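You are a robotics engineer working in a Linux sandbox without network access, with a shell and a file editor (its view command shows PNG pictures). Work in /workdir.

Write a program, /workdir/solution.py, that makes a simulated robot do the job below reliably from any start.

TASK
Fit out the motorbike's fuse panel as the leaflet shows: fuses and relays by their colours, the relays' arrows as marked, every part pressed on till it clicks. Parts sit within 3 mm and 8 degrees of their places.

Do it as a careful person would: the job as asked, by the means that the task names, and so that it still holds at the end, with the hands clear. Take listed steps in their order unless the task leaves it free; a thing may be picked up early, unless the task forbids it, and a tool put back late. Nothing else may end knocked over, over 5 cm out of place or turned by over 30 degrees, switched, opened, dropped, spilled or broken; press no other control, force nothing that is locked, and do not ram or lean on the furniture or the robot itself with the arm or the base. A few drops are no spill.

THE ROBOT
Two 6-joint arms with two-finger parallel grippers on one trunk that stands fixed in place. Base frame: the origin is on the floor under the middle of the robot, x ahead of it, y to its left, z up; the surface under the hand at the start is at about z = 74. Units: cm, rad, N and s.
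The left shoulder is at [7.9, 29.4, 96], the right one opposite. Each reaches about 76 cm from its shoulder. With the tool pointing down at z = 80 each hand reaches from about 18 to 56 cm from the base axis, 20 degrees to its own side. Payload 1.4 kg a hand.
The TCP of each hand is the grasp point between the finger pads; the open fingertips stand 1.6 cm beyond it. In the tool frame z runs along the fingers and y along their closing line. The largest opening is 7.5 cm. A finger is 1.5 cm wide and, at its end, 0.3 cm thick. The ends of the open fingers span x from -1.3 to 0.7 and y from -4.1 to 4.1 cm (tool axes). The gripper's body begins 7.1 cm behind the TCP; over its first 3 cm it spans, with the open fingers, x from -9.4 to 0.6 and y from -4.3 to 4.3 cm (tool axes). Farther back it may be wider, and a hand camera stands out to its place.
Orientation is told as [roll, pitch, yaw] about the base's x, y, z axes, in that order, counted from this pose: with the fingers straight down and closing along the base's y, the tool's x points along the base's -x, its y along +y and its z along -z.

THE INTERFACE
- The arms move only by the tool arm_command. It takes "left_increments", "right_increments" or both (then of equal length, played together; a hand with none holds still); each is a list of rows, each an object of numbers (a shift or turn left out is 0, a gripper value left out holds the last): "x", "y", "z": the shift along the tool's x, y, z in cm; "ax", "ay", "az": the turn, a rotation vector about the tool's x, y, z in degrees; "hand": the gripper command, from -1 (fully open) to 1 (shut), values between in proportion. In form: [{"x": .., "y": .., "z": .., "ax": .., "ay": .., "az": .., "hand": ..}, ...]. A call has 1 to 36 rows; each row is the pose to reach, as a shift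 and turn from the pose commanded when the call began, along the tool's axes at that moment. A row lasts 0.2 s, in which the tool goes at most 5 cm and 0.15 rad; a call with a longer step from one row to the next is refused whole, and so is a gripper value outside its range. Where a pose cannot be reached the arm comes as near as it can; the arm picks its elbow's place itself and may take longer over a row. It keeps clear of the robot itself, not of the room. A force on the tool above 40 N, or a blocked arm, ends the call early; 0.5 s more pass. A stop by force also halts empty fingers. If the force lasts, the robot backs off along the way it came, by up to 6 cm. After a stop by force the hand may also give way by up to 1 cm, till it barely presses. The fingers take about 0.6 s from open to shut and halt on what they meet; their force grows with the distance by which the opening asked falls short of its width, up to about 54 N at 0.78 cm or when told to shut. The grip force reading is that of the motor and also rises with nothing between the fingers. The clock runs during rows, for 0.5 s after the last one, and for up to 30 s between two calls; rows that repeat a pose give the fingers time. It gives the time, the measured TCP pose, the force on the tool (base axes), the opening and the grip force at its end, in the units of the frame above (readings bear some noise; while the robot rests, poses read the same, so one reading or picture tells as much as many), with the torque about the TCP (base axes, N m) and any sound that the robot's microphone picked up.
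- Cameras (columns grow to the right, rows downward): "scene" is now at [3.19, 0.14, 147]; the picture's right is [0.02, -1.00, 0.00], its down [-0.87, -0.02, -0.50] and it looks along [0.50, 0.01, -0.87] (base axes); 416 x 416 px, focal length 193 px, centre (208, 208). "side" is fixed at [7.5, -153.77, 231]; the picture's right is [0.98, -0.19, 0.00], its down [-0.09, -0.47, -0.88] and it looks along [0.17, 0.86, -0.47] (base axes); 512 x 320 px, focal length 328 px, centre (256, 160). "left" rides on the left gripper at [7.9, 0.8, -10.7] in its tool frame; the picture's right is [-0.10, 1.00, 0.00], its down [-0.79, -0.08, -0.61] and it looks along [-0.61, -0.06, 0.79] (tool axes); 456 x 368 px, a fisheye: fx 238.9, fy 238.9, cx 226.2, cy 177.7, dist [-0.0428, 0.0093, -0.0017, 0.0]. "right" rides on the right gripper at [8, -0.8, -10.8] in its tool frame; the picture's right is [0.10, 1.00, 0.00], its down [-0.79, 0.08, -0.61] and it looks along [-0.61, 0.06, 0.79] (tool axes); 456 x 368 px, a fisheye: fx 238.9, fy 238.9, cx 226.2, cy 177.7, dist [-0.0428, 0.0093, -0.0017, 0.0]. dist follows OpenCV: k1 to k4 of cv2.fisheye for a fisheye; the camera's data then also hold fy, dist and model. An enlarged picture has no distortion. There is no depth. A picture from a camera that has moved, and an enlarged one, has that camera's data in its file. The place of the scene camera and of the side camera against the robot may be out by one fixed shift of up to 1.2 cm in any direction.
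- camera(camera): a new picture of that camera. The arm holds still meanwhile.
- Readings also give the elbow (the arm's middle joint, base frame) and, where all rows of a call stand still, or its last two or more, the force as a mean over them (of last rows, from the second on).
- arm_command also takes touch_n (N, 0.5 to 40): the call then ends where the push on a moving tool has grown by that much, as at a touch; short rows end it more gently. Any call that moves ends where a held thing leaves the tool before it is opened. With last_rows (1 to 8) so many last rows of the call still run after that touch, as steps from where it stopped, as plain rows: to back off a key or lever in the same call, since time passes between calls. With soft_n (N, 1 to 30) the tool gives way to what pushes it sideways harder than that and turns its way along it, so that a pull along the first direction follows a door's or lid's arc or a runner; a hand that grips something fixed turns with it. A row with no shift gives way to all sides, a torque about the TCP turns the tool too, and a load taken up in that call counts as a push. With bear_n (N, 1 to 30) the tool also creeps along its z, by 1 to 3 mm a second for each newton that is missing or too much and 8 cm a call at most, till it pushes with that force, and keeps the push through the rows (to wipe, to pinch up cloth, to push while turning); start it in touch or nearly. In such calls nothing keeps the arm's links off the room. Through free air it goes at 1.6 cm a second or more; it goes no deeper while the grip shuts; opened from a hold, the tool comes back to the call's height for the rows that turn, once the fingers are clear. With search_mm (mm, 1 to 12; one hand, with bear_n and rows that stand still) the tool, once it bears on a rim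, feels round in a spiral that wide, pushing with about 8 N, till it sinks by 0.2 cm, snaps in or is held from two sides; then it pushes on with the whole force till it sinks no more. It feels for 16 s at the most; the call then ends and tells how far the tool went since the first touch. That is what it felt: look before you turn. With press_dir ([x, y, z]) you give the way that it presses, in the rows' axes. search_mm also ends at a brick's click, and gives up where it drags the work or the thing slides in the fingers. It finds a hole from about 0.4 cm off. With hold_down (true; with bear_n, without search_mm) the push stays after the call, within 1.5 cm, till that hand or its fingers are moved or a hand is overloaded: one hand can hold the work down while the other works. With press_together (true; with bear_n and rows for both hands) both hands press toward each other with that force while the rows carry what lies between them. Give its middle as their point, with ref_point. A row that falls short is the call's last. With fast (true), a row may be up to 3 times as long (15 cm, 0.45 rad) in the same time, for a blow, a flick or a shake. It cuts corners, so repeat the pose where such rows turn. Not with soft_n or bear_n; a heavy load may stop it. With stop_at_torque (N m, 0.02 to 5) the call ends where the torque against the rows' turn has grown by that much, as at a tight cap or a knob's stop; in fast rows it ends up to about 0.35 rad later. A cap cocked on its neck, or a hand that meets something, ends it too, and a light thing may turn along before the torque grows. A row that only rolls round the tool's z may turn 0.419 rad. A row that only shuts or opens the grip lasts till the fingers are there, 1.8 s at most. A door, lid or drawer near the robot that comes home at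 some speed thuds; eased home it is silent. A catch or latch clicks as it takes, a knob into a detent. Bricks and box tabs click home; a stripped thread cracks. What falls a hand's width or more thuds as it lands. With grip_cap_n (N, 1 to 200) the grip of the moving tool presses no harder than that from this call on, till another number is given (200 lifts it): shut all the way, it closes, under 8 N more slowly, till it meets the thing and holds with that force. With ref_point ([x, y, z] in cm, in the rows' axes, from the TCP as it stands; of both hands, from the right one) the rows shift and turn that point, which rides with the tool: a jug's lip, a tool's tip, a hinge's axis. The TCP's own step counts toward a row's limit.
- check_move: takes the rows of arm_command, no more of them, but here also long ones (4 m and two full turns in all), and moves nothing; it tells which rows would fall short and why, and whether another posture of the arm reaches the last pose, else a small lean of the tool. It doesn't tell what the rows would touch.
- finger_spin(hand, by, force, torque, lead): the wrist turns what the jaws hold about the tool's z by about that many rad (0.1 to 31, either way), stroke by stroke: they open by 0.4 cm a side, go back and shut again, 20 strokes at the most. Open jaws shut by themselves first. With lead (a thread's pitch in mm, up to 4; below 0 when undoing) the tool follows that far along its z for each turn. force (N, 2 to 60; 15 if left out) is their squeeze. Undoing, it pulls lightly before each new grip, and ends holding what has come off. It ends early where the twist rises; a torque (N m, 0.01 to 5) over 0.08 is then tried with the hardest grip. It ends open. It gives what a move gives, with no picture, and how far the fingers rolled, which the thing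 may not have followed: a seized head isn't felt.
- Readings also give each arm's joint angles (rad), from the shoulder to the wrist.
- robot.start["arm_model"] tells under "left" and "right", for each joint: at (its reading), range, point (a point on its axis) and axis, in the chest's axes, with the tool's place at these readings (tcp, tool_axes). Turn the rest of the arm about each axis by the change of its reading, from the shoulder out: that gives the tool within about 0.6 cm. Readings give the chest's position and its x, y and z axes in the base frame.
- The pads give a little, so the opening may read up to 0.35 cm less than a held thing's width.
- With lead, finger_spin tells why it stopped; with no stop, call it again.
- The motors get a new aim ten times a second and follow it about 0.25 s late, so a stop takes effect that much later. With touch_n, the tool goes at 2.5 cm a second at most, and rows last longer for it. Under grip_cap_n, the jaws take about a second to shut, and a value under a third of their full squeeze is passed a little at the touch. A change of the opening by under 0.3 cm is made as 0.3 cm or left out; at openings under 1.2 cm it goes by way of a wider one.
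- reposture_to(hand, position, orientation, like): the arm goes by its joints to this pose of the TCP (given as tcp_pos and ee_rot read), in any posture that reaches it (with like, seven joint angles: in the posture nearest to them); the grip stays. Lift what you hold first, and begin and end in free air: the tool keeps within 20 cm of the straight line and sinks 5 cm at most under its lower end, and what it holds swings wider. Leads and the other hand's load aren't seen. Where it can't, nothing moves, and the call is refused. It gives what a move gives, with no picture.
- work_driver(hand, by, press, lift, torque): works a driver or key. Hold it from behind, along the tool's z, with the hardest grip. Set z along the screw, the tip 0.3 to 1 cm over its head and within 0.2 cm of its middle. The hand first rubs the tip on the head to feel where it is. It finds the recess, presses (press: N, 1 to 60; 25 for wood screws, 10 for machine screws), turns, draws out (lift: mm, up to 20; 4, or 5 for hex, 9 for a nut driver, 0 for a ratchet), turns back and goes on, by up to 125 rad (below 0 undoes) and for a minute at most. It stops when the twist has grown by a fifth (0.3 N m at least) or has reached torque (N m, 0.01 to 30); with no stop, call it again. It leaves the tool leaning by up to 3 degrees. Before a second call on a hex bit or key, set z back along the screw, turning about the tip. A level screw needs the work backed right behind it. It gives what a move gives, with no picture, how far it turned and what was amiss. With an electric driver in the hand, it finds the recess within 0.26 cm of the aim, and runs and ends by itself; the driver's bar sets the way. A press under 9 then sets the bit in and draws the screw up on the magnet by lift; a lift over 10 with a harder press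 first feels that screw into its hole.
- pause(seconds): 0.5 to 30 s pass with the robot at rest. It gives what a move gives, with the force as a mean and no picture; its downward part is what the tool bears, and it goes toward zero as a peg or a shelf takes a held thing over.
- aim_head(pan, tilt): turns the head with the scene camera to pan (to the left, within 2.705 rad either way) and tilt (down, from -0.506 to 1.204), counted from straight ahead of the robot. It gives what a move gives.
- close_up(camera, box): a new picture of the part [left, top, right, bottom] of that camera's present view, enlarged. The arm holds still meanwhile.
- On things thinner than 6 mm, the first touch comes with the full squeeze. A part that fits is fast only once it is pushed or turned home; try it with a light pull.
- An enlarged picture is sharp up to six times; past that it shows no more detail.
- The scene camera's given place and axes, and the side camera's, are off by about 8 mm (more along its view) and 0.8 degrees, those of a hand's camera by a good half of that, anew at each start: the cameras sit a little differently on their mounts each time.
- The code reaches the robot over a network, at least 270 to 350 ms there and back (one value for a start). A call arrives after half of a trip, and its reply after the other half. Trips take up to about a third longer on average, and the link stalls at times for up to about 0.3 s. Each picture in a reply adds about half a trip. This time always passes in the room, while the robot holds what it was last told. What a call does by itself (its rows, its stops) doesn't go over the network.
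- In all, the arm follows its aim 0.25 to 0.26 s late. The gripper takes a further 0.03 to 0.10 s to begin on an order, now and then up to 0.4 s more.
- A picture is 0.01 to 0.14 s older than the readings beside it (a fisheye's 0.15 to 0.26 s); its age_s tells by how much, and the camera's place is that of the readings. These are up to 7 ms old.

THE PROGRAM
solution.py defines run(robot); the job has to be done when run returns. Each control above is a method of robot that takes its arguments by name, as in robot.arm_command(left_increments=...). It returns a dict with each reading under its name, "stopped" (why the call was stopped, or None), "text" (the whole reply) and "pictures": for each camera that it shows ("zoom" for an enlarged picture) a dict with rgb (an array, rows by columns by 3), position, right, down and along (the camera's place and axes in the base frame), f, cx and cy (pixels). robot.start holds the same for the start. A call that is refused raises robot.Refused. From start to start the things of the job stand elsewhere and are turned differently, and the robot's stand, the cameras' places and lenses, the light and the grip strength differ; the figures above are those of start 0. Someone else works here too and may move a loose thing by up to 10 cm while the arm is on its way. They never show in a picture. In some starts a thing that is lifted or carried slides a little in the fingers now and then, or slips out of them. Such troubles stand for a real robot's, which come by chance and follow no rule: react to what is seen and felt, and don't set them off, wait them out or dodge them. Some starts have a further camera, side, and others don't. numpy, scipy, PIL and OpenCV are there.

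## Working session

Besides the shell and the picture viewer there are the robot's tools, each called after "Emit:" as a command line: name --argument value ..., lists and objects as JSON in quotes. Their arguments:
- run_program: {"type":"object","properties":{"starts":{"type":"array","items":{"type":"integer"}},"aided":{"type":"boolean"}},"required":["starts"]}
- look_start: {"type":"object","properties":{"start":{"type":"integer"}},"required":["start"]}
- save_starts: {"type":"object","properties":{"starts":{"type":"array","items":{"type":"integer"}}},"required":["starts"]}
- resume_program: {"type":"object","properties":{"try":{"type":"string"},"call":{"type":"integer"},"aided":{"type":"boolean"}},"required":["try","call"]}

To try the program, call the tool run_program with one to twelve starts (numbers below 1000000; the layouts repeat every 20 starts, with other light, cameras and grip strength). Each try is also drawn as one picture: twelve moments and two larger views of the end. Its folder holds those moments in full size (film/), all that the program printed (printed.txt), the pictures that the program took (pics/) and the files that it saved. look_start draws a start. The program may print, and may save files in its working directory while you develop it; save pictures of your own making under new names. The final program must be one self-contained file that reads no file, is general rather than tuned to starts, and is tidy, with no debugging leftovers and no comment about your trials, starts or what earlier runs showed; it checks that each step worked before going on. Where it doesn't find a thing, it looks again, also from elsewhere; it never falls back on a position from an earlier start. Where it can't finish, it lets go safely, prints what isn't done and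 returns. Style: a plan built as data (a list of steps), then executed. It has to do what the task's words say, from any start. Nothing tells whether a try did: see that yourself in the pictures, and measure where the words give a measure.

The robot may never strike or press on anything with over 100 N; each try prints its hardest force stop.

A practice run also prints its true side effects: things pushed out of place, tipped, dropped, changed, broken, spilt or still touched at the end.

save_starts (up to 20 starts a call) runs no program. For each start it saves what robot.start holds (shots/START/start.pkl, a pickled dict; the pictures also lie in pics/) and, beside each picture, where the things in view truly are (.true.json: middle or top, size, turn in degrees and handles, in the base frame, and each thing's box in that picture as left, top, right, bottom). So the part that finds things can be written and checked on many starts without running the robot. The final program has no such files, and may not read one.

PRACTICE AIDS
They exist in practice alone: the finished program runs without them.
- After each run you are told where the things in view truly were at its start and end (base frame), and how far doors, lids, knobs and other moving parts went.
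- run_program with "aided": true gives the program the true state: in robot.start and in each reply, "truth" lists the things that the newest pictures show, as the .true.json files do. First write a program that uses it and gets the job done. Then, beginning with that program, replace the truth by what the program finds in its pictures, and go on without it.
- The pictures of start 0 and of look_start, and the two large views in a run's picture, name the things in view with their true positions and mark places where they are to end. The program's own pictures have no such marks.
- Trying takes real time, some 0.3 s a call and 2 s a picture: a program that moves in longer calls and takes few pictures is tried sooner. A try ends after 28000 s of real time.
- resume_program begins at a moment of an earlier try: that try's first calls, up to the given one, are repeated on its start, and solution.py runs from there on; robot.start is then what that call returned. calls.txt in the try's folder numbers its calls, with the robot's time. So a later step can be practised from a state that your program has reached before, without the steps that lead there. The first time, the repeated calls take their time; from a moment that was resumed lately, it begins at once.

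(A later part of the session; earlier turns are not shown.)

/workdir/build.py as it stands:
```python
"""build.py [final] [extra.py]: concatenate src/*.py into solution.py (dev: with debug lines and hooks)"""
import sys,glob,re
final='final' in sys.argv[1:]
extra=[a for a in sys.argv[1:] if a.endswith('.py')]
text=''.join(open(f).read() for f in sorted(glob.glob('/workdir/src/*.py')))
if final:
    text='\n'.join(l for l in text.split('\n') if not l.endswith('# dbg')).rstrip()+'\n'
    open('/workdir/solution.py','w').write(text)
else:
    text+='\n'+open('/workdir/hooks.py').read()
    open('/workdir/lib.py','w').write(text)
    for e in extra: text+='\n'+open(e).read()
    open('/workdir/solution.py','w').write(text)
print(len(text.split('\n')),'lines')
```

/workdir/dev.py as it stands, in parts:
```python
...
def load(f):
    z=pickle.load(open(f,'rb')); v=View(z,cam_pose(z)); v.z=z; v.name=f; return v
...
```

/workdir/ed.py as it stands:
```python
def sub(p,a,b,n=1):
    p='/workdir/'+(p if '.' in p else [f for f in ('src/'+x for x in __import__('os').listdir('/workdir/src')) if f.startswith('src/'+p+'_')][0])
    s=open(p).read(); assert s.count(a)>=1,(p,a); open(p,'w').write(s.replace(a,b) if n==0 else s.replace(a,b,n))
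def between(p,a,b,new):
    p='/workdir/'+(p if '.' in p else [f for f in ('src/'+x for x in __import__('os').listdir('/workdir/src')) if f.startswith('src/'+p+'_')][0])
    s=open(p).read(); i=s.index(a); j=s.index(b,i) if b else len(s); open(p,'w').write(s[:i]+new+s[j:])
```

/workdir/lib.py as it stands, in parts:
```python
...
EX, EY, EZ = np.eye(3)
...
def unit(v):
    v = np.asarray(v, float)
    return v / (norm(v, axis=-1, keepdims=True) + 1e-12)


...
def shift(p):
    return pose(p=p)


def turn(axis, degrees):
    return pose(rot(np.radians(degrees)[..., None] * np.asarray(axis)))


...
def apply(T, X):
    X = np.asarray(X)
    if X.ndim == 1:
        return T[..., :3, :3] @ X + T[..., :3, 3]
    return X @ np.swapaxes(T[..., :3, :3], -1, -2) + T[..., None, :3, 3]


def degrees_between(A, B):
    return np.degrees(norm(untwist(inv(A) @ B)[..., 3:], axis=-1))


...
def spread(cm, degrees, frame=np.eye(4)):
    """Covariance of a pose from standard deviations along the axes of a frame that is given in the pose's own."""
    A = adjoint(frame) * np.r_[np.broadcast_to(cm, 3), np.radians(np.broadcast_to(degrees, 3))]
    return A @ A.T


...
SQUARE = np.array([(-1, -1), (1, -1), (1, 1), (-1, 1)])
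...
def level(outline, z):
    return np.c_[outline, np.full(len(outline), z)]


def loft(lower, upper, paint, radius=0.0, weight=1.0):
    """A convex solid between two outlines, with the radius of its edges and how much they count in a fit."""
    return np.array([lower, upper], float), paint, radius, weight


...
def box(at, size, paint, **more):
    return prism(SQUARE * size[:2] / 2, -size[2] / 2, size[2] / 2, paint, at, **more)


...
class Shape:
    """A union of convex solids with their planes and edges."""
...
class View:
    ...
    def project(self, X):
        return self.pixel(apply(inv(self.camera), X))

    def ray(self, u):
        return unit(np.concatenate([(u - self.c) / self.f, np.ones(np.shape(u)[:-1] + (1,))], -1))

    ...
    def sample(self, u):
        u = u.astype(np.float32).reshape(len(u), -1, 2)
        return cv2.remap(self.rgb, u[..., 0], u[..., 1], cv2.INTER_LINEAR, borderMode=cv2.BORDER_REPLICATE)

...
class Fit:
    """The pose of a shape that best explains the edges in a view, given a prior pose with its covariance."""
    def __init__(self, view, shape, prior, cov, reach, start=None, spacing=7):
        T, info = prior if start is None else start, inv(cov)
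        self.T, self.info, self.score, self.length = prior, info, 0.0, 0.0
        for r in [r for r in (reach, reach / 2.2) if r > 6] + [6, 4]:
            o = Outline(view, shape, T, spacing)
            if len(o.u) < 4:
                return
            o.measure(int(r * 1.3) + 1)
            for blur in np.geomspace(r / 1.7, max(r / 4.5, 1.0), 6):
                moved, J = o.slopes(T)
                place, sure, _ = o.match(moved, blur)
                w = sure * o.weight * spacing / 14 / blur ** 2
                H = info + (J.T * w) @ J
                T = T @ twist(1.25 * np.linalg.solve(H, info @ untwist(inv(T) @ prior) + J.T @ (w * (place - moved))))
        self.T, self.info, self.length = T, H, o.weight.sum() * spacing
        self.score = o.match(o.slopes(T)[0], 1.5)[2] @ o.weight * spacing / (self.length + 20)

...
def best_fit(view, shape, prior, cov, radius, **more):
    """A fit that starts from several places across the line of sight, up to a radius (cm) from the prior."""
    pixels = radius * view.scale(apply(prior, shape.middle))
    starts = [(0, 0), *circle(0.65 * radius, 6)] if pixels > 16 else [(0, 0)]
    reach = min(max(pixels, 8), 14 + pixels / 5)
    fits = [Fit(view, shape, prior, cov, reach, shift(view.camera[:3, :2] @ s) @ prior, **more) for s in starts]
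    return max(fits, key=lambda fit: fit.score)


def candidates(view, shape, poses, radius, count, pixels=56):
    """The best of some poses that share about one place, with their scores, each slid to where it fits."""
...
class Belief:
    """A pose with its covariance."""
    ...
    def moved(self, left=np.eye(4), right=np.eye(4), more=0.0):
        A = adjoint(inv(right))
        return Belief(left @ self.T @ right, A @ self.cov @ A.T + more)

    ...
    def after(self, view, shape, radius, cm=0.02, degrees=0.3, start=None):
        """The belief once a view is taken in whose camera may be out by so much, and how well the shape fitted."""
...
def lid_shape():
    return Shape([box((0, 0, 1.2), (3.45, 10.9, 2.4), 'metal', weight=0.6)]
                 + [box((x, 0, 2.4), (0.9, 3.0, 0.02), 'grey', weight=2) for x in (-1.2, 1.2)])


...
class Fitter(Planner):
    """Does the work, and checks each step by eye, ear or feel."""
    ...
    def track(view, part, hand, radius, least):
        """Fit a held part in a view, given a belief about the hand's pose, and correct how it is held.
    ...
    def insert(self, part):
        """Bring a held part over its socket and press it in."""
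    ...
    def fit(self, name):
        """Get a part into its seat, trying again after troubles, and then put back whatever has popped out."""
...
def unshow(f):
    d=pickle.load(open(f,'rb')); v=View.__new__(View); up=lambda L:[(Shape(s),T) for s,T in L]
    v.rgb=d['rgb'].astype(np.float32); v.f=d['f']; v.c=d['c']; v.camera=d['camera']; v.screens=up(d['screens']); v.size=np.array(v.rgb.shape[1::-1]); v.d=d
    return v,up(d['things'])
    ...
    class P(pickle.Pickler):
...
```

View /tmp/m.png

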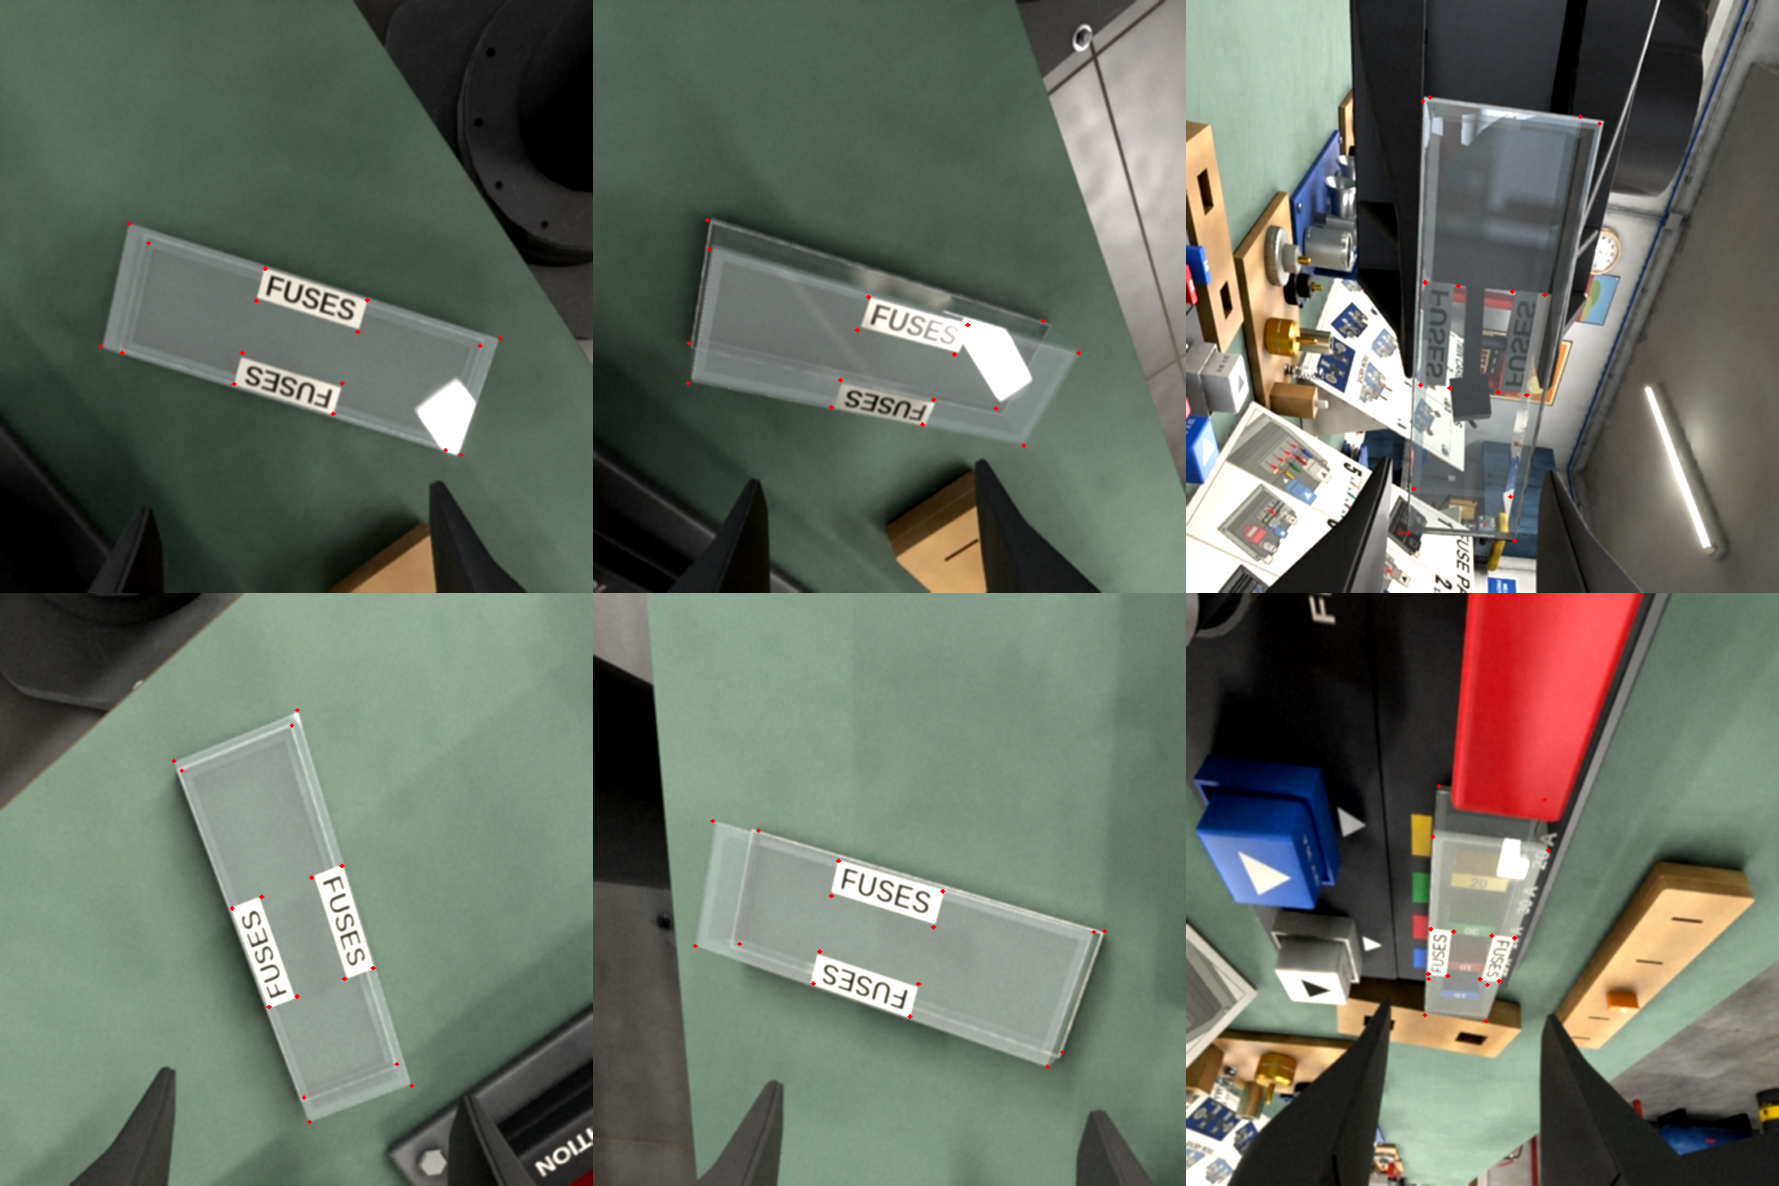

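```bash
cd /workdir && cat > t_ldim.py <<'E'
from lib import *
import pickle
from multiprocessing import Pool
L=pickle.load(open('/tmp/lidviews.pkl','rb')); rng=np.random.default_rng(0)
G={t:[f for f in L if t in f] for t in('confirm','look','track','examine')}
sel=[G[t][i] for t,n in(('confirm',20),('look',14),('track',24),('examine',6)) for i in rng.choice(len(G[t]),n,replace=False)]
V=[(v,th[0][1]) for v,th in map(unshow,sel)]
def shape(p):
    w,l,wb,lb,h,a,b,ll=p
    return Shape([loft(level(SQUARE*(wb/2,lb/2),0),level(SQUARE*(w/2,l/2),h),'metal',weight=.6)]+[box((x*(a+b)/2,0,h),(b-a,ll,.02),'grey',weight=2) for x in(-1,1)])
def fits(p,V):
    S=shape(p); D=spread(.5,4,shift(S.middle))
    return [max((Fit(v,S,T@shift((2.4-p[4])*k*EZ),D,12) for k in(0,1)),key=lambda f:f.score) for v,T in V]
def ev(p):
    s=np.array([f.score for f in fits(p,V)]); return s[:20].mean(),s[20:34].mean(),s[34:58].mean(),s.mean()
if __name__=='__main__':
    p=np.array([3.45,10.9,3.45,10.9,2.4,.85,1.65,3.0])
    with Pool(2) as P:
        print('old',np.round(ev(np.array([3.45,10.9,3.45,10.9,2.4,.75,1.65,3.0])),3))
        g=[2.0,2.1,2.2,2.3,2.4]
        R=P.map(ev,[np.r_[p[:4],h,p[5:]] for h in g])
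        for x,r in zip(g,R): print(x,np.array(r).round(3).tolist(),flush=True)
        j=int(np.argmax([r[-1] for r in R])); p[4]=g[j]; best=R[j][-1]
        for rnd in range(3):
          for k,st in((0,.04),(2,.05),(3,.08),(4,.06),(5,.025),(6,.025),(7,.04)):
            c=[p+s*st*np.eye(8)[k] for s in(-1,1)]
            R=P.map(ev,c); j=int(np.argmax([r[-1] for r in R]))
            if R[j][-1]>best+.001: best,p=R[j][-1],c[j]; print('   ',p.round(3).tolist(),np.round(R[j],3).tolist(),flush=True)
E
time python3 t_ldim.py
```

```text
old [0.68 0.6  0.61 0.64]
2.0 [0.843, 0.825, 0.745, 0.808]
2.1 [0.848, 0.827, 0.744, 0.809]
2.2 [0.845, 0.817, 0.746, 0.807]
2.3 [0.843, 0.804, 0.744, 0.803]
2.4 [0.844, 0.792, 0.751, 0.804]
    [3.41, 10.9, 3.45, 10.9, 2.1, 0.85, 1.65, 3.0] [0.855, 0.841, 0.75, 0.817]
    [3.41, 10.9, 3.45, 10.9, 2.1, 0.85, 1.675, 3.0] [0.859, 0.849, 0.756, 0.823]
    [3.41, 10.9, 3.5, 10.9, 2.1, 0.85, 1.675, 3.0] [0.859, 0.853, 0.759, 0.825]
    [3.41, 10.9, 3.5, 10.9, 2.04, 0.85, 1.675, 3.0] [0.86, 0.85, 0.763, 0.826]
    [3.41, 10.9, 3.55, 10.9, 2.04, 0.85, 1.675, 3.0] [0.861, 0.849, 0.764, 0.827]
real	1m1.821s
user	1m54.289s
sys	0m1.278s
```

```bash
cd /workdir && cat > /tmp/a.py <<'E'
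import sys; sys.path.insert(0,'/workdir')
from t_ldim import *
import t_ldim
VL=[(v,th[0][1]) for v,th in map(unshow,G['look'])]
VC=[(v,th[0][1]) for v,th in map(unshow,G['confirm'])]
def st(p):
    out=''
    for V in (VL,VC):
        R=[]
        for (v,T),f in zip(V,fits(p,V)):
            d=v.camera[:3,3]-f.T[:3,3]; d=unit(d*(1,1,0))
            R.append((f.score,np.degrees(f.T[:3,2]@d),f.T[2,3],apply(f.T,(0,0,p[4]))[2],np.degrees(f.T[:3,2]@np.cross(EZ,d))))
        R=np.array(R); out+=' | med '+str(np.median(R,0).round(2))+' sd '+str(R.std(0).round(2))
    return str(p.tolist())+out
P=[np.array(p) for p in ([3.45,10.9,3.45,10.9,2.4,.75,1.65,3.0],)]+[np.array([w,10.9,wb,lb,h,.85,1.675,3.0]) for w,wb,lb in((3.42,3.42,10.9),(3.42,3.5,10.9),(3.42,3.5,11.0)) for h in(2.1,2.25,2.4)]
with Pool(2) as Q:
    for r in Q.map(st,P): print(r)
E
python3 /tmp/a.py
```

```text
[3.45, 10.9, 3.45, 10.9, 2.4, 0.75, 1.65, 3.0] | med [ 0.62 -0.34  0.25  2.64 -0.4 ] sd [0.04 1.45 0.16 0.16 1.2 ] | med [0.68 0.14 0.16 2.56 0.09] sd [0.03 1.36 0.13 0.13 0.9 ]
[3.42, 10.9, 3.42, 10.9, 2.1, 0.85, 1.675, 3.0] | med [ 0.89 -0.48  0.55  2.65 -0.47] sd [0.04 0.64 0.15 0.15 0.44] | med [ 0.88 -0.72  0.46  2.56 -0.36] sd [0.05 0.85 0.12 0.12 0.86]
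[3.42, 10.9, 3.42, 10.9, 2.25, 0.85, 1.675, 3.0] | med [ 0.89 -0.42  0.38  2.63 -0.49] sd [0.05 0.62 0.15 0.15 0.7 ] | med [ 0.87 -0.36  0.28  2.53 -0.32] sd [0.04 1.02 0.13 0.13 0.88]
[3.42, 10.9, 3.42, 10.9, 2.4, 0.85, 1.675, 3.0] | med [ 0.88 -0.3   0.2   2.6  -0.5 ] sd [0.06 0.81 0.16 0.16 0.59] | med [ 0.87 -0.74  0.13  2.53 -0.44] sd [0.04 0.85 0.12 0.12 0.8 ]
[3.42, 10.9, 3.5, 10.9, 2.1, 0.85, 1.675, 3.0] | med [ 0.89 -0.46  0.55  2.65 -0.44] sd [0.04 0.71 0.15 0.15 0.53] | med [ 0.88 -0.48  0.43  2.53 -0.03] sd [0.05 1.   0.12 0.12 0.74]
[3.42, 10.9, 3.5, 10.9, 2.25, 0.85, 1.675, 3.0] | med [ 0.89 -0.44  0.39  2.64 -0.48] sd [0.05 0.72 0.15 0.15 0.67] | med [ 0.88 -0.56  0.29  2.54  0.15] sd [0.04 0.95 0.12 0.12 0.79]
[3.42, 10.9, 3.5, 10.9, 2.4, 0.85, 1.675, 3.0] | med [ 0.88 -0.33  0.2   2.6  -0.46] sd [0.06 0.88 0.16 0.16 0.64] | med [ 0.88 -0.47  0.13  2.53 -0.23] sd [0.04 0.7  0.12 0.12 0.68]
[3.42, 10.9, 3.5, 11.0, 2.1, 0.85, 1.675, 3.0] | med [ 0.89 -0.37  0.51  2.61 -0.43] sd [0.05 0.63 0.14 0.14 0.74] | med [ 0.88 -0.3   0.41  2.51  0.01] sd [0.05 0.97 0.12 0.11 0.77]
[3.42, 10.9, 3.5, 11.0, 2.25, 0.85, 1.675, 3.0] | med [ 0.88 -0.16  0.33  2.58 -0.48] sd [0.06 0.85 0.15 0.15 0.71] | med [ 0.87 -0.19  0.27  2.52 -0.04] sd [0.05 0.95 0.12 0.12 0.79]
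[3.42, 10.9, 3.5, 11.0, 2.4, 0.85, 1.675, 3.0] | med [ 0.88  0.04  0.17  2.57 -0.44] sd [0.05 0.84 0.14 0.14 0.68] | med [ 0.88 -0.34  0.09  2.49 -0.32] sd [0.04 0.75 0.11 0.11 0.68]
```

```bash
cd /workdir && cat > t_lseq.py <<'E'
from lib import *
import pickle,collections,types,io,contextlib,lib
from multiprocessing import Pool
lib.log=lambda *a:None
L=[f for f in pickle.load(open('/tmp/lidviews.pkl','rb')) if 'track' in f]
def shape(p):
    w,l,h,a,b,ll=p
    return Shape([box((0,0,h/2),(w,l,h),'metal',weight=.6)]+[box((x*(a+b)/2,0,h),(b-a,ll,.02),'grey',weight=2) for x in(-1,1)])
runs=collections.defaultdict(list)
for f in L: runs[f.split('/')[3]].append(f)
def replay(a):
    run,p,kick=a; out=[]; part=None
    for f in runs[run]:
        v,th=unshow(f)
        if norm(v.camera[:3,3]-(8,0,-10.8))>4: break
        if part is None:
            held=th[0][1]; pads=inv(held)@shift(.5*EZ); held=held@pads@turn(EY,kick)@inv(pads)
            part=types.SimpleNamespace(name='lid',shape=shape(p),belief=Belief(held,spread((0.12,0.03,0.12),(1.0,3,1.0),pads)))
        Fitter.track(v,part,Belief(np.eye(4),np.zeros((6,6))),.4,.3)
        T=part.belief.T; y=T[:3,1]*np.sign(T[0,1])
        out.append((np.degrees(np.arctan2(y[2],y[0])),*apply(T,(0,0,1.2))[[0,2]],Fit(v,part.shape,T,spread(.01,.05),4).score))
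    return np.array(out)
if __name__=='__main__':
  with Pool(2) as P:
    for p in ([3.45,10.9,2.4,.75,1.65,3.],[3.42,10.9,2.4,.85,1.675,3.],[3.48,10.94,2.4,.86,1.69,3.],[3.46,10.94,2.3,.855,1.685,3.]):
        R={k:P.map(replay,[(r,p,k) for r in runs]) for k in(0,-8,8)}
        rng=np.array([np.ptp(o[:5,:3],axis=0) for o in R[0]])
        print(p,'score',np.mean([o[:,3].mean() for o in R[0]]).round(2),'range: median',np.median(rng,0),'90%',np.percentile(rng,90,axis=0),'max',rng.max(0))
        print('   ',rng[:,0].round(1))
        for k in(-8,8): print('   kick',k,'left after 1:',np.percentile([abs(a[0,0]-b[0,0]) for a,b in zip(R[0],R[k])],[50,90,100]),'after 3:',np.percentile([abs(a[:3][-1,0]-b[:3][-1,0]) for a,b in zip(R[0],R[k])],[50,90,100]))
E
time python3 t_lseq.py
```

```text
[3.45, 10.9, 2.4, 0.75, 1.65, 3.0] score 0.57 range: median [0.44 0.04 0.06] 90% [5.58 0.15 0.22] max [49.2   0.25  0.53]
    [ 0.7  0.2  0.1  0.7  0.2  1.1  0.2  0.1  0.2  0.2  3.8  8.2  0.1  6.7  0.4  0.6  1.5  5.9  0.2  0.7  0.2  3.5  0.   0.2  0.6  0.4  0.2  1.4  1.8 49.2  0.2  0.4  5.1
  0.2  1.8]
   kick -8 left after 1: [0.11 5.32 8.5 ] after 3: [0.02 0.89 3.71]
   kick 8 left after 1: [ 0.2   4.76 12.61] after 3: [ 0.05  3.33 16.54]
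[3.42, 10.9, 2.4, 0.85, 1.675, 3.0] score 0.76 range: median [0.47 0.05 0.05] 90% [3.7  0.14 0.12] max [5.98 0.76 0.21]
    [1.2 0.7 0.1 1.  0.2 1.1 0.1 3.2 0.1 0.  1.3 3.1 0.1 6.  0.5 0.3 1.3 0.2 0.2 0.1 0.3 4.  0.1 0.2 0.7 0.5 0.3 1.  1.6 4.1 0.2 0.4 4.2 0.2 2.1]
   kick -8 left after 1: [0.17 4.79 6.38] after 3: [0.   0.31 5.35]
   kick 8 left after 1: [ 0.21  4.11 11.92] after 3: [0.01 1.7  3.63]
[3.48, 10.94, 2.4, 0.86, 1.69, 3.0] score 0.76 range: median [0.67 0.05 0.06] 90% [3.72 0.1  0.14] max [6.46 0.76 0.22]
    [1.1 0.2 0.2 0.4 0.2 1.4 0.4 3.5 0.1 0.5 1.3 4.  0.1 6.5 0.4 0.4 1.6 0.2 0.7 0.8 0.3 3.5 0.3 0.6 0.8 0.7 0.8 0.8 1.7 3.9 0.8 0.3 4.7 0.7 2.4]
   kick -8 left after 1: [0.18 5.25 6.68] after 3: [0.01 0.94 5.74]
   kick 8 left after 1: [ 0.6   4.3  12.39] after 3: [0.01 0.89 6.45]
[3.46, 10.94, 2.3, 0.855, 1.685, 3.0] score 0.76 range: median [0.66 0.05 0.07] 90% [3.79 0.12 0.16] max [6.48 0.78 0.28]
    [0.9 0.2 0.5 0.7 0.2 1.2 0.5 3.3 0.7 0.5 1.4 4.1 0.3 6.5 0.2 0.4 1.5 0.2 0.6 0.8 0.7 3.4 0.2 0.6 0.7 0.6 0.5 0.1 1.5 4.6 0.4 0.3 4.9 0.7 1.9]
   kick -8 left after 1: [0.17 2.87 5.52] after 3: [0.01 0.43 5.46]
   kick 8 left after 1: [ 0.42  5.11 12.25] after 3: [0.03 0.23 6.89]
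real	0m48.790s
user	1m30.865s
sys	0m0.470s
```

```bash
cd /workdir && cat > /tmp/a.py <<'E'
import sys; sys.path.insert(0,'/workdir')
from t_lseq import *
p=[3.44,10.9,2.4,.85,1.68,3.]
ims=[]
for r in runs:
    o=replay((r,p,0))
    if np.ptp(o[:5,0])>3:
        print(r,[f[-14:-10] for f in runs[r][:len(o)]],o[:6].T.round(2).tolist())
        if len(ims)<6:
            row=[]
            for f,x in list(zip(runs[r],o))[:2]:
                v,th=unshow(f)
                if not row: v0=v
                n=456; g=np.mgrid[:n,:n][::-1].transpose(1,2,0).astype(float)
                u=v.project(apply(v0.camera,(v0.ray(g.reshape(-1,2))*15))).reshape(n,n,2)
                im=(255*(np.clip(v.sample(u),0,255)/255)**.7).astype(np.uint8)[...,::-1][:,110:330].copy()
                cv2.putText(im,'%s %.1f'%(r[4:],x[0]),(3,14),0,.5,(0,255,255),1); row.append(im)
            ims.append(np.hstack(row))
cv2.imwrite('/tmp/m.png',np.vstack([np.hstack(ims[:3]),np.hstack(ims[3:6])]))
E
python3 /tmp/a.py
```

```text
045_start72 ['d256', 'd257'] [[-12.36, -15.82], [-0.52, -0.46], [0.44, 0.56], [0.52, 0.74]]
047_start108 ['d296', 'd297', 'd299', 'd301', 'd303', 'd305', 'd307'] [[5.5, 2.55, 2.82, 2.46, 2.71, 2.56], [-0.62, -0.7, -0.72, -0.7, -0.7, -0.69], [0.85, 0.79, 0.73, 0.74, 0.72, 0.71], [0.79, 0.66, 0.73, 0.71, 0.7, 0.71]]
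047_start76 ['d328', 'd329', 'd331', 'd333', 'd335', 'd337'] [[4.64, 0.41, 0.38, -1.47, -1.16, 0.47], [-0.53, -0.57, -0.55, -0.51, -0.51, -0.56], [0.81, 0.76, 0.7, 0.74, 0.72, 0.69], [0.78, 0.66, 0.72, 0.76, 0.74, 0.72]]
047_start90 ['d275', 'd276', 'd278', 'd280', 'd282'] [[-15.36, -18.46, -18.72, -18.13, -19.01], [-0.43, -0.36, -0.36, -0.39, -0.31], [1.0, 1.08, 1.1, 1.05, 1.05], [0.57, 0.61, 0.61, 0.6, 0.59]]
051_start116 ['d290', 'd291', 'd293', 'd294', 'd295'] [[3.46, 0.04, -0.33, -0.67, 3.01], [-0.58, -0.66, -0.68, -0.65, 0.08], [0.7, 0.71, 0.69, 0.7, 0.89], [0.81, 0.71, 0.75, 0.72, 0.66]]
051_start128 ['d286', 'd287', 'd289', 'd290', 'd291'] [[5.71, 1.87, 1.28, 1.25, 1.48], [-0.6, -0.65, -0.65, -0.62, -0.61], [0.78, 0.74, 0.71, 0.69, 0.63], [0.82, 0.7, 0.74, 0.71, 0.69]]
```

View /tmp/m.png

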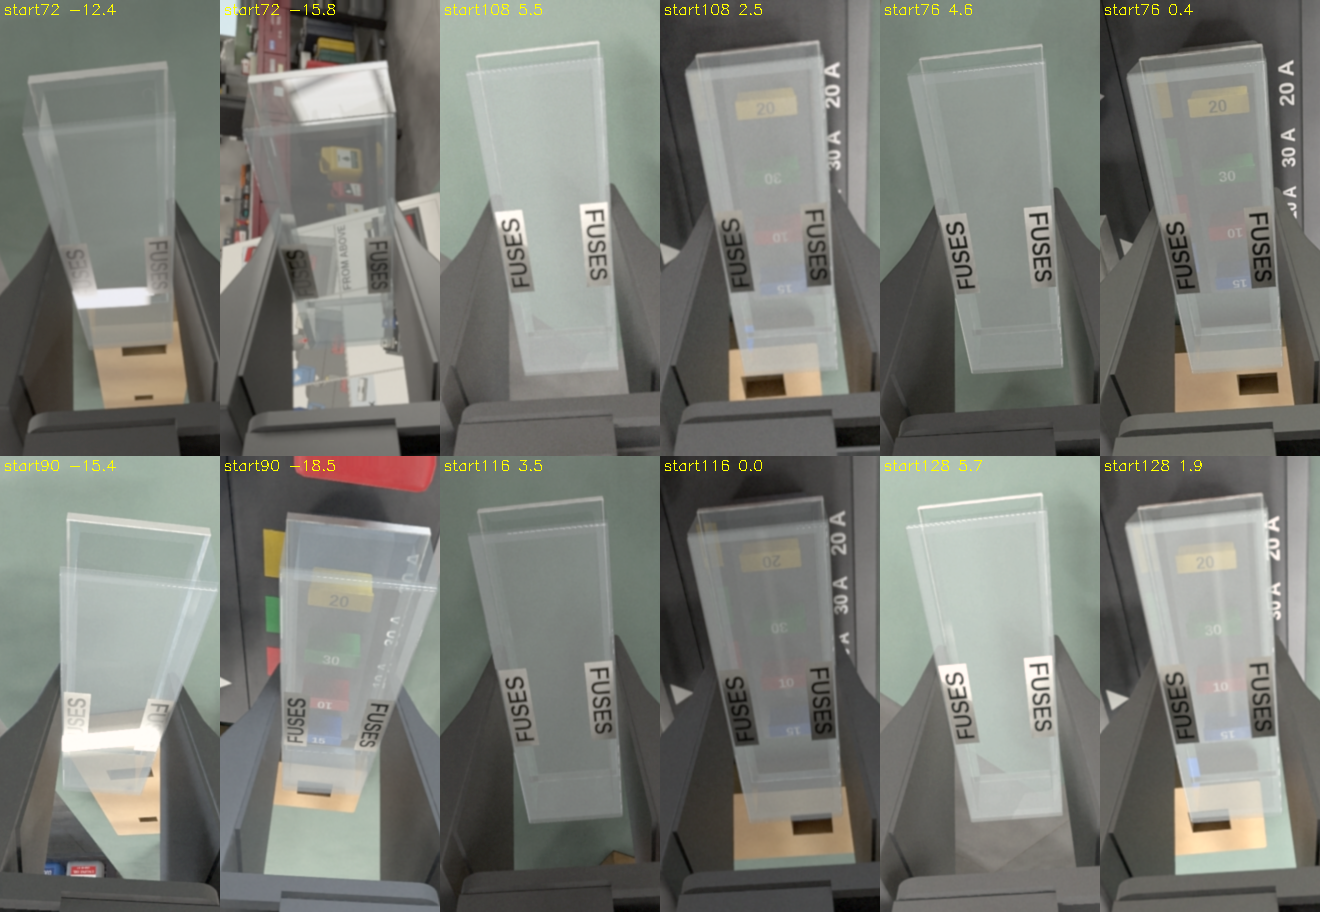

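```bash
cd /workdir && cat > /tmp/a.py <<'E'
import sys; sys.path.insert(0,'/workdir')
from t_lseq import *
p=[3.44,10.9,2.4,.85,1.68,3.]
S=shape(p)
def one(r):
    vs=[unshow(f) for f in runs[r][:2]]
    if any(norm(v.camera[:3,3]-(8,0,-10.8))>4 for v,_ in vs): return None
    held=vs[0][1][0][1]; pads=inv(held)@shift(.5*EZ)
    b,f0=Belief(held,spread((0.15,0.03,0.15),(1.0,3,1.0),pads)).after(vs[0][0],S,.4)
    out=[f0.score]
    for kick,dx in((0,0),(-6,0),(6,0),(-3,0),(3,0),(0,.2),(0,-.2)):
        k=Belief(shift(dx*EX)@b.T@pads@turn(EY,kick)@inv(pads),b.cov)
        s=Fit(vs[1][0],S,k.T,spread(.01,.1),4).score
        b2,f2=k.moved(more=spread((.1,.007,.1),(.4,2,.4),pads)).after(vs[1][0],S,.4)
        out+=[s,f2.score,degrees_between(b2.T,b.T)]
    return out
with Pool(2) as P: R=P.map(one,list(runs))
R=np.array([o for o in R if o])
for o in R[np.argsort(-R[:,3])][:12]: print(' '.join('%.2f'%x if i%3 or not i else '%4.1f |'%x for i,x in enumerate(o)))
print(np.median(R,0))
E
python3 /tmp/a.py
```

```text
0.78 0.73 0.66  4.3 | 0.52 0.73  0.5 | 0.63 0.70  5.6 | 0.62 0.67  3.8 | 0.61 0.69  5.1 | 0.54 0.73  0.2 | 0.60 0.67  3.9 |
0.82 0.68 0.71  3.9 | 0.52 0.74  0.2 | 0.58 0.72  4.2 | 0.61 0.71  3.8 | 0.62 0.72  4.0 | 0.54 0.75  0.4 | 0.60 0.71  3.9 |
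0.59 0.67 0.74  3.5 | 0.55 0.59  5.4 | 0.53 0.77  5.5 | 0.57 0.60  4.7 | 0.58 0.74  3.8 | 0.61 0.71  3.7 | 0.48 0.68  0.1 |
0.82 0.71 0.71  3.5 | 0.50 0.73  0.1 | 0.55 0.72  3.8 | 0.59 0.71  3.2 | 0.62 0.71  3.7 | 0.54 0.73  0.2 | 0.59 0.71  3.5 |
0.57 0.54 0.61  3.1 | 0.39 0.52  2.6 | 0.51 0.61  3.6 | 0.48 0.53  2.5 | 0.56 0.61  3.4 | 0.51 0.65  3.5 | 0.42 0.52  2.4 |
0.81 0.69 0.67  3.0 | 0.53 0.72  0.3 | 0.58 0.68  4.3 | 0.64 0.68  2.3 | 0.60 0.67  3.6 | 0.53 0.73  0.1 | 0.60 0.68  2.4 |
0.82 0.59 0.64  1.7 | 0.32 0.60  0.6 | 0.54 0.57  4.3 | 0.47 0.61  0.5 | 0.55 0.62  2.3 | 0.40 0.62  2.0 | 0.48 0.62  1.2 |
0.63 0.56 0.72  1.5 | 0.60 0.71  1.7 | 0.36 0.61  1.7 | 0.62 0.72  1.6 | 0.55 0.61  0.4 | 0.62 0.72  1.5 | 0.39 0.60  0.3 |
0.65 0.60 0.72  1.5 | 0.57 0.72  1.7 | 0.39 0.61  1.8 | 0.51 0.72  1.6 | 0.53 0.60  1.6 | 0.65 0.72  1.5 | 0.42 0.60  0.1 |
0.63 0.59 0.71  1.0 | 0.52 0.71  1.2 | 0.45 0.60  2.1 | 0.51 0.71  1.1 | 0.55 0.60  1.9 | 0.69 0.69  0.6 | 0.39 0.60  0.5 |
0.89 0.77 0.84  1.0 | 0.53 0.84  1.2 | 0.62 0.84  1.0 | 0.64 0.84  1.1 | 0.71 0.84  1.0 | 0.64 0.84  1.0 | 0.56 0.84  1.0 |
0.73 0.57 0.60  0.7 | 0.31 0.61  0.2 | 0.45 0.53  3.2 | 0.39 0.61  0.2 | 0.51 0.55  3.0 | 0.38 0.61  0.4 | 0.44 0.60  0.6 |
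[0.77 0.77 0.79 0.3  0.55 0.82 0.47 0.57 0.77 1.02 0.64 0.82 0.46 0.68 0.79 0.38 0.61 0.82 0.22 0.6  0.79 0.33]
```

```bash
cd /workdir && python3 - <<'E'
from ed import *
sub('c',"""    return max(fits, key=lambda fit: fit.score)


def candidates""","""    return max(fits + [Fit(view, shape, prior, cov, 6, **more)], key=lambda fit: fit.score)


def candidates""")
sub('c','''"""A fit that starts from several places across the line of sight, up to a radius (cm) from the prior."""''','''"""The best of a fit close to the prior and of wider ones that start up to a radius (cm) beside it."""''')
sub('d',"""    return Shape([box((0, 0, 1.2), (3.45, 10.9, 2.4), 'metal', weight=0.6)]
                 + [box((x, 0, 2.4), (0.9, 3.0, 0.02), 'grey', weight=2) for x in (-1.2, 1.2)])""","""    return Shape([box((0, 0, 1.2), (3.45, 10.9, 2.4), 'metal', weight=0.6)]
                 + [box((x, 0, 2.4), (0.83, 3.0, 0.02), 'grey', weight=2) for x in (-1.265, 1.265)])""")
E
python3 build.py; sed -i 's/for p in (\[3.45,10.9,2.4,.75.*/for p in ([3.45,10.9,2.4,.85,1.68,3.],[3.42,10.9,2.4,.85,1.675,3.]):/' t_lseq.py; python3 t_lseq.py; cat > /tmp/a.py <<'E'
import sys; sys.path.insert(0,'/workdir')
from t_lseq import *
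import t_lseq
runs['x']=['/workdir/runs/051_start116/d%d_track.pkl'%k for k in (311,312,314,316,318)]
print(replay(('x',[3.45,10.9,2.4,.85,1.68,3.],0)))
E
python3 /tmp/a.py
```

```text
2265 lines
[3.45, 10.9, 2.4, 0.85, 1.68, 3.0] score 0.76 range: median [0.56 0.05 0.04] 90% [3.47 0.1  0.14] max [6.05 0.74 0.22]
    [1.1 0.2 0.1 0.7 0.2 1.4 0.6 3.5 0.1 0.1 1.4 3.1 0.1 6.1 0.2 0.4 1.4 0.2 0.4 0.6 0.3 3.4 0.2 0.6 0.6 0.6 0.3 1.  1.6 3.8 0.3 0.3 4.6 0.4 2.4]
   kick -8 left after 1: [0.14 4.12 6.51] after 3: [0.01 1.4  5.41]
   kick 8 left after 1: [ 0.54  4.61 12.32] after 3: [0.01 0.4  2.26]
[3.42, 10.9, 2.4, 0.85, 1.675, 3.0] score 0.77 range: median [0.39 0.05 0.05] 90% [3.53 0.1  0.14] max [5.94 0.74 0.23]
    [1.1 0.5 0.1 0.7 0.2 1.  0.1 3.2 0.1 0.  1.4 3.  0.1 5.9 0.1 0.3 1.2 0.2 0.1 0.1 0.3 4.1 0.1 0.2 0.7 0.5 0.3 0.9 1.6 3.7 0.2 0.4 4.  0.2 2.1]
   kick -8 left after 1: [0.16 3.81 6.38] after 3: [0.   0.32 5.58]
   kick 8 left after 1: [ 0.21  4.13 11.92] after 3: [0.01 1.78 3.63]
[[  1.69  -0.15   1.95   0.69]
 [ -0.24  -0.25   1.91   0.58]
 [ -0.99  -0.26   1.89   0.6 ]
 [ -5.3   -0.2    1.79   0.53]
 [-27.59   0.19   1.63   0.69]]
```

```bash
cd /workdir && python3 - <<'E'
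from ed import *
sub('c',"[Fit(view, shape, prior, cov, 6, **more)]","[Fit(view, shape, prior, cov, 0, **more)]")
sub('c',"for r in [r for r in (reach, reach / 2.2) if r > 6] + [6, 4]:","for r in [r for r in (reach, reach / 2.2) if r > 6] + [6, 4] if reach else [2.5]:")
E
python3 build.py; python3 t_lseq.py; python3 /tmp/a.py
```

```text
2265 lines
[3.45, 10.9, 2.4, 0.85, 1.68, 3.0] score 0.76 range: median [0.57 0.05 0.06] 90% [3.52 0.1  0.15] max [6.08 0.74 0.22]
    [1.2 0.2 0.1 0.5 0.2 1.5 0.7 3.5 0.1 0.1 1.4 3.  0.1 6.1 0.2 0.5 1.4 0.1 0.1 0.6 0.3 3.5 0.2 0.6 0.7 0.6 0.3 0.9 1.6 3.8 0.3 0.3 4.6 0.2 2.4]
   kick -8 left after 1: [0.13 4.13 6.51] after 3: [0.01 1.32 5.75]
   kick 8 left after 1: [ 0.54  5.01 12.32] after 3: [0.02 0.45 2.26]
[3.42, 10.9, 2.4, 0.85, 1.675, 3.0] score 0.77 range: median [0.47 0.05 0.06] 90% [3.27 0.1  0.13] max [5.97 0.74 0.23]
    [1.2 0.7 0.1 0.8 0.2 1.5 0.1 3.2 0.1 0.  1.3 2.9 0.2 6.  0.5 0.3 1.3 0.2 0.2 0.1 0.3 3.3 0.1 0.2 0.7 0.5 0.3 0.9 1.6 3.9 0.2 0.4 3.9 0.2 2.2]
   kick -8 left after 1: [0.17 3.96 6.38] after 3: [0.01 0.14 5.35]
   kick 8 left after 1: [ 0.16  4.11 11.92] after 3: [0.01 0.65 3.63]
[[  1.65  -0.15   1.95   0.69]
 [ -0.28  -0.25   1.9    0.58]
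 [ -0.96  -0.26   1.89   0.6 ]
 [ -5.32  -0.2    1.79   0.53]
 [-27.59   0.19   1.63   0.69]]
```

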